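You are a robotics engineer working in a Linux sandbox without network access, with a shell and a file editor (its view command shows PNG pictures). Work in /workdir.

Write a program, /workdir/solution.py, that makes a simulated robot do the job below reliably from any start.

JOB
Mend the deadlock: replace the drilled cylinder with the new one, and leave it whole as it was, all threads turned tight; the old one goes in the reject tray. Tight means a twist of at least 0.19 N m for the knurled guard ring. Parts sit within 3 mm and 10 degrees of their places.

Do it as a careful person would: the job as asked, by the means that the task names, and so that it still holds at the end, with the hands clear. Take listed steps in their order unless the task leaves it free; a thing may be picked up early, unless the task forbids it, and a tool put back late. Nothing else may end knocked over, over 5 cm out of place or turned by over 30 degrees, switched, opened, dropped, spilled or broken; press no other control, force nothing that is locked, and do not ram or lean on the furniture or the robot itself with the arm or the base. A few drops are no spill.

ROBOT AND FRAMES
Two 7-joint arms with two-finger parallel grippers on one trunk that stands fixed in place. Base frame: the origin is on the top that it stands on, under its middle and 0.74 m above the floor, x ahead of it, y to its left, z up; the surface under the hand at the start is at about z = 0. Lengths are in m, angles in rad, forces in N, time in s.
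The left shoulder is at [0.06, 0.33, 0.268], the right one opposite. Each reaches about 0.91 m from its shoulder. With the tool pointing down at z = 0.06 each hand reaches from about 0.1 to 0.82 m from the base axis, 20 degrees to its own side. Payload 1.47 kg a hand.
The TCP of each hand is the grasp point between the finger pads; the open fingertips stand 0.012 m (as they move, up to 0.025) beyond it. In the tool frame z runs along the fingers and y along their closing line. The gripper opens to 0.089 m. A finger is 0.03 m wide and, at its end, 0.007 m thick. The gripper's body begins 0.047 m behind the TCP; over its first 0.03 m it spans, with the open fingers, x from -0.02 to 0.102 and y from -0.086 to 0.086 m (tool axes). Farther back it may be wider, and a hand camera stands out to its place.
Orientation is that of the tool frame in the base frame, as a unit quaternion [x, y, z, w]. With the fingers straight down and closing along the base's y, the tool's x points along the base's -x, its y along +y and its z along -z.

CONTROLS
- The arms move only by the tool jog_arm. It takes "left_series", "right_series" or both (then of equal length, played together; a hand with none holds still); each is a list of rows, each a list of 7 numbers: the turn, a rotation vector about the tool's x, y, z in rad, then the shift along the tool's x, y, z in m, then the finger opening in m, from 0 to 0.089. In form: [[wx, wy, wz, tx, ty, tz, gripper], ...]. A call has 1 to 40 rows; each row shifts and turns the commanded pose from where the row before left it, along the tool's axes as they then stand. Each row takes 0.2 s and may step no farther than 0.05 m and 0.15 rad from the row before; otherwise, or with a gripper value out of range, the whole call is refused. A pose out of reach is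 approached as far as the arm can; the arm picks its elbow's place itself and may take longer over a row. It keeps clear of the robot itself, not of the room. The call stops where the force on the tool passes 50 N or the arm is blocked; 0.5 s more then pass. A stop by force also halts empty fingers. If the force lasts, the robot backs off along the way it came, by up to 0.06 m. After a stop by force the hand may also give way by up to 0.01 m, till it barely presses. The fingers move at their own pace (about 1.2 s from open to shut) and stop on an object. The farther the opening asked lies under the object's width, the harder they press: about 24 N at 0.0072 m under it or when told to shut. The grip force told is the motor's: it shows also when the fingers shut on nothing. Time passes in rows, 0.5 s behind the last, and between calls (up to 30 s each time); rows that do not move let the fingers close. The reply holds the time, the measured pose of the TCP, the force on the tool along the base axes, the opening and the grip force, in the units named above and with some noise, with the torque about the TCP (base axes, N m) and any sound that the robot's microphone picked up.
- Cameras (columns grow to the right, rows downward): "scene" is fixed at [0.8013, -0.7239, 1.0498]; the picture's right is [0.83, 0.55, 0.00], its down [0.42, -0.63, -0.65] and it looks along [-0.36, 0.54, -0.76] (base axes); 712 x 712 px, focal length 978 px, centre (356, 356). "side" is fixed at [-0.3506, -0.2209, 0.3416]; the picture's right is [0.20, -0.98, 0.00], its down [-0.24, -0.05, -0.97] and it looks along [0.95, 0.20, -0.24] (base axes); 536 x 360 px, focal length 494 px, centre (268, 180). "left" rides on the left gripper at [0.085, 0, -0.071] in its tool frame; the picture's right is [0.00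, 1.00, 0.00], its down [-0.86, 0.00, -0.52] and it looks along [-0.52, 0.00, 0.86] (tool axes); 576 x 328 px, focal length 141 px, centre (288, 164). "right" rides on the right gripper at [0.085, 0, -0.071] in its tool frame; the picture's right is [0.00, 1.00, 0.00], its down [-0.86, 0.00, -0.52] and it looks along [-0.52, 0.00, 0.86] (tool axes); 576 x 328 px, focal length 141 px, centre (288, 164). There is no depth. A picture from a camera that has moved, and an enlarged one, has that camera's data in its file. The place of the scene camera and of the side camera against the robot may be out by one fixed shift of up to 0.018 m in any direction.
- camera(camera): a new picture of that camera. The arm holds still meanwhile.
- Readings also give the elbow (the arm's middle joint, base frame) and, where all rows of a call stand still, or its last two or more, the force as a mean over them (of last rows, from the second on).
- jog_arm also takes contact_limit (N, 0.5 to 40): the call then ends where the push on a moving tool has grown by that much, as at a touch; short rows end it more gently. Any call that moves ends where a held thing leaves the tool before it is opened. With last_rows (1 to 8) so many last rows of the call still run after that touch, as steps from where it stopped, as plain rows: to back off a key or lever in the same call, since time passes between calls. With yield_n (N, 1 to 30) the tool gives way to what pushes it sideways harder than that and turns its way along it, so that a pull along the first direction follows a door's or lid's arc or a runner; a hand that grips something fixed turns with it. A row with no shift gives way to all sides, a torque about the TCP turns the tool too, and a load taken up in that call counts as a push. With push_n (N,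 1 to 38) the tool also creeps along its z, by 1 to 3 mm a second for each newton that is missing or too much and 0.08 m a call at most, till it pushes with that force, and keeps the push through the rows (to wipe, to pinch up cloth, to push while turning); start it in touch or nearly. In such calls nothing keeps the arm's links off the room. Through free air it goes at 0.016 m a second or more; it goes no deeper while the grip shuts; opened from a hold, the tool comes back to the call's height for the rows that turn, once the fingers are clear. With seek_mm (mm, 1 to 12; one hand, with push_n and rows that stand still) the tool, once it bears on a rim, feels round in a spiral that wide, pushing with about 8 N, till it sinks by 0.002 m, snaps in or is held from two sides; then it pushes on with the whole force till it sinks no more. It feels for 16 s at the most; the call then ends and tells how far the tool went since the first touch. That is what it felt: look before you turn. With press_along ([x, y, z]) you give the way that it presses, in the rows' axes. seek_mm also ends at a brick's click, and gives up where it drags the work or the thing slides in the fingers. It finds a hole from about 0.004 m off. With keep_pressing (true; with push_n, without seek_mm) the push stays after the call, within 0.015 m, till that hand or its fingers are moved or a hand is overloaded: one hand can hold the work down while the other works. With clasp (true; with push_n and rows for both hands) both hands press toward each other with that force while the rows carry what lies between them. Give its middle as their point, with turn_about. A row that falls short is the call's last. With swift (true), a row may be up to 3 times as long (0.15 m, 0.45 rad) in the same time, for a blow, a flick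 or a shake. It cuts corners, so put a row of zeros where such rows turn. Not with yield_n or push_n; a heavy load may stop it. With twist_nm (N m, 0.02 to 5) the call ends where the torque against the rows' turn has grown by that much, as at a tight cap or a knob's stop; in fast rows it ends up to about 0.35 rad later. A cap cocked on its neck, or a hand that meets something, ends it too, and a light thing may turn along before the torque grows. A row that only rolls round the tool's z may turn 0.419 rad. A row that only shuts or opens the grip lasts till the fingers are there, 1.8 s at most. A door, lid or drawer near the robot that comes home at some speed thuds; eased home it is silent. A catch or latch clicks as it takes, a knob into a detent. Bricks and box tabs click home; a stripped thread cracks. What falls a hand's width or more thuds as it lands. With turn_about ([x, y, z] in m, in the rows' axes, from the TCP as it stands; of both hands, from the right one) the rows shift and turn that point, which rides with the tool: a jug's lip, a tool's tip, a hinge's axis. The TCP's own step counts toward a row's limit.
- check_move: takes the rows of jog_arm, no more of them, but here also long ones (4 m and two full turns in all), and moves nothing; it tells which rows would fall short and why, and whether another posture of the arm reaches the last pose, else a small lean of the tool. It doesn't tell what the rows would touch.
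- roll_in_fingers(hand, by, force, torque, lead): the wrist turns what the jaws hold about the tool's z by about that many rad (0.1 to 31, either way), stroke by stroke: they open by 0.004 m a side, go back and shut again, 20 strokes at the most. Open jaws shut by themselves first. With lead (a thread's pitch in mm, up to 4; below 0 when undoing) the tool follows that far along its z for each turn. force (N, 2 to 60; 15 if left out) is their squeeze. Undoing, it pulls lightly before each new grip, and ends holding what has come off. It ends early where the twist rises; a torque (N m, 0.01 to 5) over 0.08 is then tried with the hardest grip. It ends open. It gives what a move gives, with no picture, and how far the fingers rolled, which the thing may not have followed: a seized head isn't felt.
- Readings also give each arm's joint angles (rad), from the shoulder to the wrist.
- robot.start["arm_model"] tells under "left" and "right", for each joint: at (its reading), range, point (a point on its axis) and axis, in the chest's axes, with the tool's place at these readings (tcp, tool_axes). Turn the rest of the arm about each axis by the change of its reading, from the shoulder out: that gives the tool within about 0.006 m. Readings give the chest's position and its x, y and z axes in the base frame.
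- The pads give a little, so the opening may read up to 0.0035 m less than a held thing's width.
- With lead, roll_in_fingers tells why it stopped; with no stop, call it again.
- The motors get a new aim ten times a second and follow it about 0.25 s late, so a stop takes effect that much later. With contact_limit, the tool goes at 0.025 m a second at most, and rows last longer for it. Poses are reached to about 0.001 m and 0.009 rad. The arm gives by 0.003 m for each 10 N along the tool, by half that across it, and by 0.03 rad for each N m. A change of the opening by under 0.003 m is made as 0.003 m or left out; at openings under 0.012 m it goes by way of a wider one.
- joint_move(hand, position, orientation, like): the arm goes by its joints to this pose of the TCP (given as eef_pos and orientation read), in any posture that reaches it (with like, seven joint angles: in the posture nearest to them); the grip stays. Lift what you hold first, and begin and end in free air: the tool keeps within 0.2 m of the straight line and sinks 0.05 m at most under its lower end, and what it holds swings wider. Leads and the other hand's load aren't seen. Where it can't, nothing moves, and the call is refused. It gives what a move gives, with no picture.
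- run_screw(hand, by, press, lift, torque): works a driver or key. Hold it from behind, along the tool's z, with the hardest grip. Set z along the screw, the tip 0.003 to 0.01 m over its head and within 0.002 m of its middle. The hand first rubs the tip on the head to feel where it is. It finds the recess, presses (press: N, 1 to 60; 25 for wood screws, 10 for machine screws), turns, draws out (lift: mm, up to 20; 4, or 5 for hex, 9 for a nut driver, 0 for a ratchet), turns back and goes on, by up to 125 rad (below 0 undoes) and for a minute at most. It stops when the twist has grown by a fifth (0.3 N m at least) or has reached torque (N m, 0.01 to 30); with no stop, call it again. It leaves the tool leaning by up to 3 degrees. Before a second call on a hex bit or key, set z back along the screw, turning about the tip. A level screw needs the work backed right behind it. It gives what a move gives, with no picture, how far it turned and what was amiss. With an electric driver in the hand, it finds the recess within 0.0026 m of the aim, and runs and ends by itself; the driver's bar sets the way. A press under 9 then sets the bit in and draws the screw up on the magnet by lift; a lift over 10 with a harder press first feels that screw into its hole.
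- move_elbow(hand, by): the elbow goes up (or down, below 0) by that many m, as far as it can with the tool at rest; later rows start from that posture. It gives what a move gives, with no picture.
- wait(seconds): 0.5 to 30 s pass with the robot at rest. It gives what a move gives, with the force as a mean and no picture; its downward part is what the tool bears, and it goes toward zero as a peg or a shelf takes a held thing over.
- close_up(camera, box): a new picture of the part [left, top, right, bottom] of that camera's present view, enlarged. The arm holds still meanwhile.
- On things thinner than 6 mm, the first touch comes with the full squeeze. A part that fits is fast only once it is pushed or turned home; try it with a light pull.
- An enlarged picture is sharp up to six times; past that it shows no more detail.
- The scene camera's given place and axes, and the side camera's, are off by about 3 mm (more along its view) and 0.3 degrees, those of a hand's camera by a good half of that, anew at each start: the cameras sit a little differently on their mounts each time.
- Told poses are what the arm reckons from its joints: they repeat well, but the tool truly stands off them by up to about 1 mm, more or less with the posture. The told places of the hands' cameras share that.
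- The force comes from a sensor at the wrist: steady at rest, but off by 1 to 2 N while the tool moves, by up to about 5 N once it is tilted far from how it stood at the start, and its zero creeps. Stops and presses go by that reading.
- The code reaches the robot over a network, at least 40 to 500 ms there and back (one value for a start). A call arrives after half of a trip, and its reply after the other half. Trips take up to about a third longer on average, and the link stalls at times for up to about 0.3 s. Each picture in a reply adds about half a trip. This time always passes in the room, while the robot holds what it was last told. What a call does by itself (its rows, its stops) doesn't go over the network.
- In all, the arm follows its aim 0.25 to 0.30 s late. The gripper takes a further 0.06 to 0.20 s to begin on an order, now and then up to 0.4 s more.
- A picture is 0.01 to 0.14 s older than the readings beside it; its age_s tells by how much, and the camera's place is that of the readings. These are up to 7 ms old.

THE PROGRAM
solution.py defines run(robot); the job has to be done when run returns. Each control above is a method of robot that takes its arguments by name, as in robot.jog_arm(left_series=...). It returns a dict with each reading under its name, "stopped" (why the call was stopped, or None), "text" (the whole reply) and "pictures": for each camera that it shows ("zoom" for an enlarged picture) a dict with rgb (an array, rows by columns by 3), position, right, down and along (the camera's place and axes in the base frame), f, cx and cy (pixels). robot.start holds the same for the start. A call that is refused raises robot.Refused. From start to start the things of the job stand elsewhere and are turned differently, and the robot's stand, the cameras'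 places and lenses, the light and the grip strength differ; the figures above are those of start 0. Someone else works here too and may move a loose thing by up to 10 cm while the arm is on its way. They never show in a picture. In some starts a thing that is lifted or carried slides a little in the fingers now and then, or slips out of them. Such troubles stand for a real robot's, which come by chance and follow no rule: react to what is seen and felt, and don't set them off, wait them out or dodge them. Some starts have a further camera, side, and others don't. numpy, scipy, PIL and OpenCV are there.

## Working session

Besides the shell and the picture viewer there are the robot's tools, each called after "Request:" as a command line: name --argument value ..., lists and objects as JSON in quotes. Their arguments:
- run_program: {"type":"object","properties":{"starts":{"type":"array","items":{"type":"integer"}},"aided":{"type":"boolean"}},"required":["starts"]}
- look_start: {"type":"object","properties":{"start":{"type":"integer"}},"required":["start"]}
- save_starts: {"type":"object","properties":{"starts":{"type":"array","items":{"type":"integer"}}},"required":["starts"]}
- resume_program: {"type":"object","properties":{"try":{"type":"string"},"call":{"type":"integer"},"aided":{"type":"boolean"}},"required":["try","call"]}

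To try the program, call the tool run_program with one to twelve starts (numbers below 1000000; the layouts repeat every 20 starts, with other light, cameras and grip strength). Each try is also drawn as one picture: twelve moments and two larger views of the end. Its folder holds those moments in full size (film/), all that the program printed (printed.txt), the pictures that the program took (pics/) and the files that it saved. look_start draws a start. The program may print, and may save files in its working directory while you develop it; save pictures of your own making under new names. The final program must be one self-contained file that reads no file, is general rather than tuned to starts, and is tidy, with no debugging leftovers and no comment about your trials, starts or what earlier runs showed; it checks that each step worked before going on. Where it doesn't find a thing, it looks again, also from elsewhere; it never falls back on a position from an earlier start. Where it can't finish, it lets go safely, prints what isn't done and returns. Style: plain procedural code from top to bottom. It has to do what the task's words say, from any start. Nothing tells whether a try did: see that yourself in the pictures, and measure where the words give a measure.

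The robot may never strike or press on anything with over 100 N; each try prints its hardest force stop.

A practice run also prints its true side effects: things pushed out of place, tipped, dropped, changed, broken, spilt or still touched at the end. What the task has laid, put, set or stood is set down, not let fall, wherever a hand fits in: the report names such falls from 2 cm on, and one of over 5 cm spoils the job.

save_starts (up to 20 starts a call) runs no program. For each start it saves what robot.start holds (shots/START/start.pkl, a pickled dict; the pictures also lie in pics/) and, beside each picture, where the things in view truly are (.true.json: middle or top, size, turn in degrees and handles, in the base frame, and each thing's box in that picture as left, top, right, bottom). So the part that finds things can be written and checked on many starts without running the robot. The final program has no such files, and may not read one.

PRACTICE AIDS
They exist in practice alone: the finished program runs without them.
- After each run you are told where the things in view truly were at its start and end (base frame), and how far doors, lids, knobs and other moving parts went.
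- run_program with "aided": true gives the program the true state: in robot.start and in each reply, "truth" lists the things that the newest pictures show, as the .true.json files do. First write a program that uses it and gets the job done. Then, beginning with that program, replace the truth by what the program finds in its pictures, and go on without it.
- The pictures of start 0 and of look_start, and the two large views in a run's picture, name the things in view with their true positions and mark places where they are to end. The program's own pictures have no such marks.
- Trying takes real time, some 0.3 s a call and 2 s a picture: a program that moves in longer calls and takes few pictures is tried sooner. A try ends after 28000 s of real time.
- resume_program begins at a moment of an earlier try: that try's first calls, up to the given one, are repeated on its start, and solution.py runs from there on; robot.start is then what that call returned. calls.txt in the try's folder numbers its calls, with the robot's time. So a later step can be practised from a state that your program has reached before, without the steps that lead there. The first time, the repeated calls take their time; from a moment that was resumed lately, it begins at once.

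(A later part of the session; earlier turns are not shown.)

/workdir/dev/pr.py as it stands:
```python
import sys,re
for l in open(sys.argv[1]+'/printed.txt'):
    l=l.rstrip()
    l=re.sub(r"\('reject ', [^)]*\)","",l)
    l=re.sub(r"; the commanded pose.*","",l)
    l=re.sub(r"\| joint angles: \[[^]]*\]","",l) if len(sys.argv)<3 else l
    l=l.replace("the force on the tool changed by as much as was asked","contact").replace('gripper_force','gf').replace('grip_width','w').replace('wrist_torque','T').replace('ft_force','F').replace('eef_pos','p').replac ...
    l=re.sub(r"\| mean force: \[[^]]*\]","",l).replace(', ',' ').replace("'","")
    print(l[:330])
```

```bash
cd /workdir; python3 dev/pr.py runs/008_start5 | grep -v '^look' | grep -v '^grip' | cut -c1-230; echo;  python3 dev/pr.py runs/008_start14 | grep -v '^look' | grep -v '^grip' | cut -c1-230
```

```text
play [0.1868 0.6562 0.4   ] err [ 291.1 -439.    -1.4] > t: 5.7 | p: [0.4779 0.2172 0.3986] | F: [-0.2 -0.4 0.5] | T: [-0.02 -0.03 0.01] | w: 0.0887 | gf: 0.0  | stops so far: 1 the hardest at 67 N | stopped in row 20 (left hand):
break > t: 35.2 | p: [0.2823 -0.2833 0.0691] | F: [-1.9 -0.4 -0.3] | T: [-0.06 0.19 -0.3] | w: 0.0547 | gf: 27.8  | stops so far: 1 the hardest at 67 N
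break > t: 36.8 | p: [0.2823 -0.2832 0.069] | F: [-1.1 -4.8 -0.1] | T: [-0.05 0.48 -0.31] | w: 0.0547 | gf: 27.7  | stops so far: 1 the hardest at 67 N
break > t: 38.4 | p: [0.2825 -0.2833 0.0689] | F: [-2.9 -5.7 0.8] | T: [-0.14 0.29 -0.21] | w: 0.0547 | gf: 27.9  | stops so far: 1 the hardest at 67 N
break > t: 40.3 | p: [0.2826 -0.2831 0.0687] | F: [-6.7 -5.4 4.5] | T: [-0.15 0.24 -0.32] | w: 0.0547 | gf: 27.6  | stops so far: 1 the hardest at 67 N
break > t: 41.9 | p: [0.2827 -0.283 0.0686] | F: [-6.9 -5.5 3.0] | T: [-0.22 -0.04 -0.25] | w: 0.0547 | gf: 28.2  | stops so far: 1 the hardest at 67 N
break > t: 43.6 | p: [0.2826 -0.2829 0.0686] | F: [-5.4 -5.4 0.7] | T: [-0.08 0.14 -0.25] | w: 0.0547 | gf: 27.5  | stops so far: 1 the hardest at 67 N
stroke > t: 50.6 | p: [0.2826 -0.2828 0.0694] | F: [-7.2 -7.9 4.5] | T: [-0.06 0.02 -0.04] | w: 0.0547 | gf: 28.2  | stops so far: 1 the hardest at 67 N
play [ 0.2828 -0.2828  0.0754] err [-0.2 -0.1 -6. ] > t: 51.8 | p: [0.2826 -0.2829 0.0694] | F: [-0.6 2.0 -0.5] | T: [0.11 0.05 0.02] | w: 0.0547 | gf: 27.6  | stops so far: 1 the hardest at 67 N | stopped in row 3 (right hand): c
pulled > t: 51.8 | p: [0.2826 -0.2829 0.0694] | F: [-0.6 2.0 -0.5] | T: [0.11 0.05 0.02] | w: 0.0547 | gf: 27.6  | stops so far: 1 the hardest at 67 N | stopped in row 3 (right hand): contact
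stroke > t: 69.4 | p: [0.2827 -0.2826 0.0705] | F: [-1.0 -0.4 3.4] | T: [-0.04 0.06 -0.05] | w: 0.056 | gf: 28.0  | stops so far: 1 the hardest at 67 N
play [ 0.2828 -0.2828  0.0765] err [-0.2  0.3 -5.9] > t: 70.7 | p: [0.2826 -0.2825 0.0706] | F: [0.0 0.5 0.5] | T: [-0.03 0.02 -0.03] | w: 0.0556 | gf: 27.9  | stops so far: 1 the hardest at 67 N | stopped in row 3 (right hand): c
pulled > t: 70.7 | p: [0.2826 -0.2825 0.0706] | F: [0.0 0.5 0.5] | T: [-0.03 0.02 -0.03] | w: 0.0556 | gf: 27.9  | stops so far: 1 the hardest at 67 N | stopped in row 3 (right hand): contact
stroke > t: 88.3 | p: [0.2827 -0.2828 0.0716] | F: [-6.0 -0.7 5.2] | T: [0.04 0.0 -0.05] | w: 0.0563 | gf: 27.9  | stops so far: 1 the hardest at 67 N
play [ 0.2828 -0.2828  0.0776] err [-0.1  0.1 -5.8] > t: 89.6 | p: [0.2827 -0.2827 0.0718] | F: [-1.2 -0.5 -0.7] | T: [-0.22 0.16 0.0] | w: 0.0563 | gf: 27.9  | stops so far: 1 the hardest at 67 N | stopped in row 3 (right hand): 
pulled > t: 89.6 | p: [0.2827 -0.2827 0.0718] | F: [-1.2 -0.5 -0.7] | T: [-0.22 0.16 0.0] | w: 0.0563 | gf: 27.9  | stops so far: 1 the hardest at 67 N | stopped in row 3 (right hand): contact
stroke > t: 106.6 | p: [0.2827 -0.2824 0.0725] | F: [-1.3 0.2 2.7] | T: [-0.02 0.07 -0.05] | w: 0.0563 | gf: 28.1  | stops so far: 1 the hardest at 67 N
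play [ 0.2828 -0.2828  0.0785] err [-0.1  0.4 -6. ] > t: 107.8 | p: [0.2827 -0.2824 0.0725] | F: [0.6 0.4 -0.2] | T: [-0.07 0.13 0.04] | w: 0.0563 | gf: 27.6  | stops so far: 1 the hardest at 67 N | stopped in row 3 (right hand): 
pulled > t: 107.8 | p: [0.2827 -0.2824 0.0725] | F: [0.6 0.4 -0.2] | T: [-0.07 0.13 0.04] | w: 0.0563 | gf: 27.6  | stops so far: 1 the hardest at 67 N | stopped in row 3 (right hand): contact
stroke > t: 125.1 | p: [0.2832 -0.2828 0.0722] | F: [-0.4 0.1 -0.4] | T: [-0.05 0.05 0.01] | w: 0.0547 | gf: 28.2  | stops so far: 1 the hardest at 67 N
play [ 0.2828 -0.2828  0.0782] err [ 0.4  0.3 -0.2] > t: 126.3 | p: [0.2832 -0.2825 0.078] | F: [0.6 0.2 -2.5] | T: [-0.04 0.07 0.0] | w: 0.0547 | gf: 29.0  | stops so far: 1 the hardest at 67 N
play [ 0.2828 -0.2828  0.066 ] err [ 0.5 -0.1 10.5] > t: 130.8 | p: [0.2833 -0.2829 0.0765] | F: [0.3 0.3 -2.5] | T: [-0.05 0.05 0.0] | w: 0.0547 | gf: 27.7  | stops so far: 1 the hardest at 67 N | stopped in row 5 (right hand): c
play [ 0.2828 -0.2828  0.0754] err [-0.1 -0.2  1.4] > t: 138.4 | p: [0.2827 -0.283 0.0768] | F: [0.4 0.4 -2.7] | T: [-0.08 0.05 0.0] | w: 0.0547 | gf: 28.2  | stops so far: 1 the hardest at 67 N
stroke > t: 138.4 | p: [0.2827 -0.283 0.0768] | F: [0.4 0.4 -2.7] | T: [-0.08 0.05 0.0] | w: 0.0547 | gf: 28.2  | stops so far: 1 the hardest at 67 N
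play [ 0.2828 -0.2828  0.0752] err [-0.  -0.1 -0.1] > t: 156.0 | p: [0.2828 -0.2829 0.0751] | F: [-2.5 -1.6 -0.2] | T: [-0.09 0.08 -0.03] | w: 0.056 | gf: 27.9  | stops so far: 1 the hardest at 67 N
stroke > t: 156.0 | p: [0.2828 -0.2829 0.0751] | F: [-2.5 -1.6 -0.2] | T: [-0.09 0.08 -0.03] | w: 0.056 | gf: 27.9  | stops so far: 1 the hardest at 67 N
play [ 0.2828 -0.2828  0.0754] err [0.3 0.3 0.8] > t: 174.7 | p: [0.2831 -0.2825 0.0762] | F: [-2.2 -0.1 2.8] | T: [-0.23 -0.17 -0.02] | w: 0.0563 | gf: 28.3  | stops so far: 1 the hardest at 67 N
stroke > t: 174.7 | p: [0.2831 -0.2825 0.0762] | F: [-2.2 -0.1 2.8] | T: [-0.23 -0.17 -0.02] | w: 0.0563 | gf: 28.3  | stops so far: 1 the hardest at 67 N
play [ 0.2828 -0.2828  0.0755] err [-0.2 -0.6 -0.1] > t: 195.1 | p: [0.2826 -0.2834 0.0754] | F: [-4.1 -1.9 1.0] | T: [-0.22 -0.02 0.05] | w: 0.0563 | gf: 27.8  | stops so far: 1 the hardest at 67 N
stroke > t: 195.1 | p: [0.2826 -0.2834 0.0754] | F: [-4.1 -1.9 1.0] | T: [-0.22 -0.02 0.05] | w: 0.0563 | gf: 27.8  | stops so far: 1 the hardest at 67 N
play [ 0.2828 -0.2828  0.0748] err [0.1 0.  0.5] > t: 214.8 | p: [0.2829 -0.2828 0.0753] | F: [-0.2 -1.3 0.0] | T: [0.07 0.39 -0.02] | w: 0.0547 | gf: 27.5  | stops so far: 1 the hardest at 67 N
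stroke > t: 214.8 | p: [0.2829 -0.2828 0.0753] | F: [-0.2 -1.3 0.0] | T: [0.07 0.39 -0.02] | w: 0.0547 | gf: 27.5  | stops so far: 1 the hardest at 67 N
play [ 0.2828 -0.2828  0.0751] err [ 0.3 -0.2  1.4] > t: 225.9 | p: [0.2831 -0.283 0.0765] | F: [0.6 0.2 0.9] | T: [-0.11 0.09 0.03] | w: 0.0547 | gf: 27.9  | stops so far: 1 the hardest at 67 N | stopped in row 3 (right hand): th
stroke > t: 225.9 | p: [0.2831 -0.283 0.0765] | F: [0.6 0.2 0.9] | T: [-0.11 0.09 0.03] | w: 0.0547 | gf: 27.9  | stops so far: 1 the hardest at 67 N | stopped in row 3 (right hand): the torque grew by the amount asked
tighten 2.100 > t: 227.4 | p: [0.2831 -0.283 0.0765] | F: [0.3 0.2 0.3] | T: [-0.07 0.04 0.26] | w: 0.0547 | gf: 28.2  | stops so far: 1 the hardest at 67 N
tighten 2.072 > t: 228.6 | p: [0.2831 -0.2831 0.0765] | F: [0.3 -0.1 -0.1] | T: [-0.04 0.02 0.27] | w: 0.0547 | gf: 28.2  | stops so far: 1 the hardest at 67 N
tighten 2.037 > t: 230.0 | p: [0.283 -0.2831 0.0765] | F: [0.6 0.1 -0.3] | T: [-0.1 0.09 0.27] | w: 0.0547 | gf: 27.8  | stops so far: 1 the hardest at 67 N
tighten 2.010 > t: 231.2 | p: [0.283 -0.2831 0.0765] | F: [2.3 -0.8 0.0] | T: [-0.15 0.32 0.26] | w: 0.0547 | gf: 27.7  | stops so far: 1 the hardest at 67 N
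tighten 1.978 > t: 232.4 | p: [0.283 -0.283 0.0765] | F: [0.4 -0.8 0.2] | T: [-0.1 0.19 0.15] | w: 0.0547 | gf: 28.1  | stops so far: 1 the hardest at 67 N
tighten 1.948 > t: 233.7 | p: [0.2829 -0.283 0.0765] | F: [2.9 -0.6 -0.2] | T: [-0.19 0.4 0.31] | w: 0.0547 | gf: 27.9  | stops so far: 1 the hardest at 67 N
tighten 1.918 > t: 234.9 | p: [0.2829 -0.2829 0.0765] | F: [3.6 0.3 0.1] | T: [-0.19 0.45 0.35] | w: 0.0547 | gf: 28.0  | stops so far: 1 the hardest at 67 N
tighten 1.891 > t: 236.1 | p: [0.2829 -0.2829 0.0764] | F: [3.5 -1.0 0.2] | T: [-0.11 0.43 0.31] | w: 0.0547 | gf: 27.9  | stops so far: 1 the hardest at 67 N
tighten 1.870 > t: 237.3 | p: [0.2829 -0.283 0.0764] | F: [-0.7 -0.4 1.0] | T: [0.06 -0.27 0.55] | w: 0.0547 | gf: 28.4  | stops so far: 1 the hardest at 67 N
tighten 1.847 > t: 238.6 | p: [0.2829 -0.283 0.0764] | F: [0.6 -0.7 -0.1] | T: [-0.05 0.03 0.82] | w: 0.0553 | gf: 28.3  | stops so far: 1 the hardest at 67 N
tighten 1.813 > t: 239.8 | p: [0.2827 -0.2827 0.0763] | F: [-0.2 3.2 0.3] | T: [0.03 0.1 0.69] | w: 0.0556 | gf: 27.8  | stops so far: 1 the hardest at 67 N
tighten 1.781 > t: 241.0 | p: [0.2826 -0.2826 0.0763] | F: [0.5 -0.1 0.3] | T: [0.01 0.07 0.64] | w: 0.056 | gf: 27.9  | stops so far: 1 the hardest at 67 N
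tighten 1.745 > t: 242.2 | p: [0.2827 -0.2826 0.0763] | F: [0.8 0.4 0.2] | T: [-0.05 0.03 0.62] | w: 0.056 | gf: 27.5  | stops so far: 1 the hardest at 67 N
tighten 1.715 > t: 243.4 | p: [0.2828 -0.2829 0.0762] | F: [-0.8 2.5 0.3] | T: [0.01 0.02 0.49] | w: 0.0563 | gf: 27.9  | stops so far: 1 the hardest at 67 N
{jog_arm: [78 963.3771059513092 246.0] camera: [8 9.651866912841797 0] close_up: [7 8.848618030548096 0]} 1798451319.2104902 982.171418428421

break > t: 31.6 | p: [0.2 0.1502 0.0689] | F: [-0.7 1.6 3.4] | T: [0.01 0.06 -0.36] | w: 0.0564 | gf: 23.1 
break > t: 33.3 | p: [0.2 0.1502 0.0688] | F: [-1.8 1.2 3.9] | T: [-0.12 0.02 -0.28] | w: 0.0564 | gf: 22.9 
break > t: 35.0 | p: [0.2001 0.1503 0.0687] | F: [-2.4 0.9 1.6] | T: [0.2 0.13 -0.35] | w: 0.0564 | gf: 22.4 
break > t: 36.8 | p: [0.2003 0.1503 0.0687] | F: [0.9 6.4 1.6] | T: [-0.04 -0.02 -0.33] | w: 0.0564 | gf: 23.3 
break > t: 38.5 | p: [0.2002 0.1503 0.0686] | F: [1.3 5.6 1.0] | T: [0.09 0.02 -0.27] | w: 0.0564 | gf: 22.9 
break > t: 40.2 | p: [0.2003 0.1503 0.0686] | F: [0.4 4.5 1.1] | T: [0.16 -0.03 -0.27] | w: 0.0564 | gf: 23.2 
stroke > t: 47.6 | p: [0.1999 0.1501 0.0691] | F: [3.6 8.3 5.3] | T: [0.22 0.0 -0.03] | w: 0.0564 | gf: 22.4 
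play [0.2    0.15   0.0751] err [-0.1  0.1 -5.9] > t: 48.9 | p: [0.1999 0.1501 0.0692] | F: [4.2 2.5 0.1] | T: [0.19 0.25 -0.04] | w: 0.0564 | gf: 23.4  | stopped in row 3 (left hand): contact
pulled > t: 48.9 | p: [0.1999 0.1501 0.0692] | F: [4.2 2.5 0.1] | T: [0.19 0.25 -0.04] | w: 0.0564 | gf: 23.4  | stopped in row 3 (left hand): contact
stroke > t: 67.3 | p: [0.2 0.1498 0.0698] | F: [-1.0 4.7 2.6] | T: [0.11 -0.03 -0.04] | w: 0.056 | gf: 23.4 
play [0.2    0.15   0.0758] err [ 0.  -0.2 -5.9] > t: 68.5 | p: [0.2 0.1498 0.0699] | F: [2.5 2.1 0.0] | T: [0.18 0.25 0.03] | w: 0.056 | gf: 22.8  | stopped in row 3 (left hand): contact
pulled > t: 68.5 | p: [0.2 0.1498 0.0699] | F: [2.5 2.1 0.0] | T: [0.18 0.25 0.03] | w: 0.056 | gf: 22.8  | stopped in row 3 (left hand): contact
stroke > t: 86.3 | p: [0.2001 0.1502 0.0703] | F: [0.5 -0.7 1.9] | T: [0.12 0.3 -0.02] | w: 0.0547 | gf: 23.7 
play [0.2    0.15   0.0763] err [ 0.   0.2 -5.9] > t: 87.5 | p: [0.2 0.1502 0.0704] | F: [-1.1 1.1 1.8] | T: [-0.07 -0.36 -0.05] | w: 0.0547 | gf: 23.1  | stopped in row 3 (left hand): contact
pulled > t: 87.5 | p: [0.2 0.1502 0.0704] | F: [-1.1 1.1 1.8] | T: [-0.07 -0.36 -0.05] | w: 0.0547 | gf: 23.1  | stopped in row 3 (left hand): contact
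stroke > t: 105.2 | p: [0.2003 0.1504 0.0743] | F: [-0.2 0.5 2.3] | T: [0.03 0.23 0.01] | w: 0.0557 | gf: 22.9 
play [0.2    0.15   0.0803] err [ 0.3  0.5 -5.9] > t: 106.5 | p: [0.2003 0.1505 0.0744] | F: [0.3 -0.3 0.1] | T: [0.03 0.08 0.02] | w: 0.0557 | gf: 23.6  | stopped in row 3 (left hand): contact
pulled > t: 106.5 | p: [0.2003 0.1505 0.0744] | F: [0.3 -0.3 0.1] | T: [0.03 0.08 0.02] | w: 0.0557 | gf: 23.6  | stopped in row 3 (left hand): contact
stroke > t: 124.3 | p: [0.2001 0.1501 0.0741] | F: [-0.9 2.4 1.0] | T: [0.03 0.0 -0.01] | w: 0.0564 | gf: 23.1 
play [0.2    0.15   0.0801] err [-0.1 -0.6  0.2] > t: 125.6 | p: [0.1999 0.1494 0.0803] | F: [0.0 0.1 -2.6] | T: [0.0 -0.01 -0.01] | w: 0.0564 | gf: 22.8 
play [0.2   0.15  0.066] err [ 0.8 -0.3 12.5] > t: 130.3 | p: [0.2008 0.1497 0.0785] | F: [-0.1 0.0 -2.2] | T: [0.01 -0.01 -0.01] | w: 0.0564 | gf: 23.1  | stopped in row 4 (left hand): contact
play [0.2    0.15   0.0774] err [ 0.  -0.1  1. ] > t: 138.4 | p: [0.2 0.1499 0.0784] | F: [-0.3 -0.1 -2.2] | T: [0.02 -0.03 -0.01] | w: 0.0564 | gf: 23.3 
stroke > t: 138.4 | p: [0.2 0.1499 0.0784] | F: [-0.3 -0.1 -2.2] | T: [0.02 -0.03 -0.01] | w: 0.0564 | gf: 23.3 
play [0.2    0.15   0.0774] err [0.  0.2 0.5] > t: 158.9 | p: [0.2 0.1502 0.0779] | F: [3.1 3.0 -0.2] | T: [-0.35 -0.08 0.02] | w: 0.0547 | gf: 22.9 
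stroke > t: 158.9 | p: [0.2 0.1502 0.0779] | F: [3.1 3.0 -0.2] | T: [-0.35 -0.08 0.02] | w: 0.0547 | gf: 22.9 
play [0.2    0.15   0.0779] err [ 0.9 -0.   0.1] > t: 177.5 | p: [0.2009 0.15 0.078] | F: [6.3 0.9 0.1] | T: [-0.16 -0.16 0.03] | w: 0.056 | gf: 22.8 
stroke > t: 177.5 | p: [0.2009 0.15 0.078] | F: [6.3 0.9 0.1] | T: [-0.16 -0.16 0.03] | w: 0.056 | gf: 22.8 
play [0.2    0.15   0.0779] err [-0.1  0.1  0.1] > t: 195.9 | p: [0.1999 0.1501 0.078] | F: [6.5 1.1 -0.2] | T: [0.2 -0.19 0.01] | w: 0.0564 | gf: 23.1 
stroke > t: 195.9 | p: [0.1999 0.1501 0.078] | F: [6.5 1.1 -0.2] | T: [0.2 -0.19 0.01] | w: 0.0564 | gf: 23.1 
play [0.2    0.15   0.0781] err [ 0.6  0.2 -0.1] > t: 214.6 | p: [0.2006 0.1502 0.078] | F: [7.6 -3.7 -0.2] | T: [0.24 -0.21 -0.06] | w: 0.0564 | gf: 23.0 
stroke > t: 214.6 | p: [0.2006 0.1502 0.078] | F: [7.6 -3.7 -0.2] | T: [0.24 -0.21 -0.06] | w: 0.0564 | gf: 23.0 
play [0.2   0.15  0.078] err [0.3 0.1 1. ] > t: 226.9 | p: [0.2003 0.1501 0.079] | F: [2.1 -0.9 -0.1] | T: [0.1 0.27 -0.17] | w: 0.056 | gf: 23.1  | stopped in row 4 (left hand): the torque grew by the amount asked
stroke > t: 226.9 | p: [0.2003 0.1501 0.079] | F: [2.1 -0.9 -0.1] | T: [0.1 0.27 -0.17] | w: 0.056 | gf: 23.1  | stopped in row 4 (left hand): the torque grew by the amount asked
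tighten 2.099 > t: 228.8 | p: [0.2003 0.1503 0.0787] | F: [-0.2 0.0 1.2] | T: [0.0 0.13 0.14] | w: 0.0557 | gf: 22.8 
tighten 2.071 > t: 230.1 | p: [0.2005 0.1508 0.0785] | F: [0.2 1.2 0.5] | T: [0.05 -0.05 0.09] | w: 0.0553 | gf: 23.3 
tighten 2.038 > t: 231.4 | p: [0.2002 0.1498 0.0785] | F: [-1.6 -1.3 -0.1] | T: [0.02 -0.04 0.05] | w: 0.0547 | gf: 22.3 
tighten 2.015 > t: 232.8 | p: [0.2003 0.1499 0.0785] | F: [-0.2 -0.2 0.3] | T: [0.03 -0.01 0.17] | w: 0.0547 | gf: 23.0 
tighten 1.983 > t: 234.1 | p: [0.2002 0.1498 0.0785] | F: [-0.3 -0.1 0.3] | T: [0.04 -0.03 0.16] | w: 0.0547 | gf: 22.4 
tighten 1.954 > t: 235.4 | p: [0.2002 0.1498 0.0785] | F: [0.0 -0.2 0.0] | T: [0.03 -0.01 0.18] | w: 0.0547 | gf: 22.6 
tighten 1.925 > t: 236.8 | p: [0.2001 0.1497 0.0785] | F: [-1.8 0.9 1.9] | T: [-0.1 -0.31 0.05] | w: 0.0547 | gf: 23.0 
tighten 1.893 > t: 238.1 | p: [0.2001 0.1497 0.0784] | F: [-2.3 -0.1 1.5] | T: [-0.16 -0.22 0.22] | w: 0.0547 | gf: 22.9 
tighten 1.869 > t: 239.4 | p: [0.2001 0.1496 0.0784] | F: [-0.1 -2.8 -0.1] | T: [0.01 0.13 0.26] | w: 0.0547 | gf: 22.8 
tighten 1.835 > t: 240.7 | p: [0.2 0.1496 0.0784] | F: [-0.8 -1.2 -0.2] | T: [0.01 0.07 0.29] | w: 0.0547 | gf: 22.9 
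tighten 1.813 > t: 242.1 | p: [0.2 0.1496 0.0784] | F: [-2.1 2.1 3.1] | T: [-0.24 -0.22 0.23] | w: 0.0547 | gf: 22.4 
tighten 1.782 > t: 243.4 | p: [0.2 0.1496 0.0784] | F: [0.1 0.0 -0.2] | T: [0.09 -0.07 0.19] | w: 0.0547 | gf: 22.8 
tighten 1.754 > t: 244.7 | p: [0.2 0.1497 0.0784] | F: [0.5 -2.8 -0.3] | T: [0.31 0.29 0.33] | w: 0.0547 | gf: 23.3 
tighten 1.721 > t: 246.1 | p: [0.2 0.1496 0.0784] | F: [-3.9 -1.5 0.2] | T: [0.05 -0.02 0.23] | w: 0.0547 | gf: 22.4 
{jog_arm: [78 868.3494474887848 249.9] camera: [8 11.395972728729248 0] close_up: [7 11.95791220664978 0]} 1798451319.0515463 891.9992318153381
```

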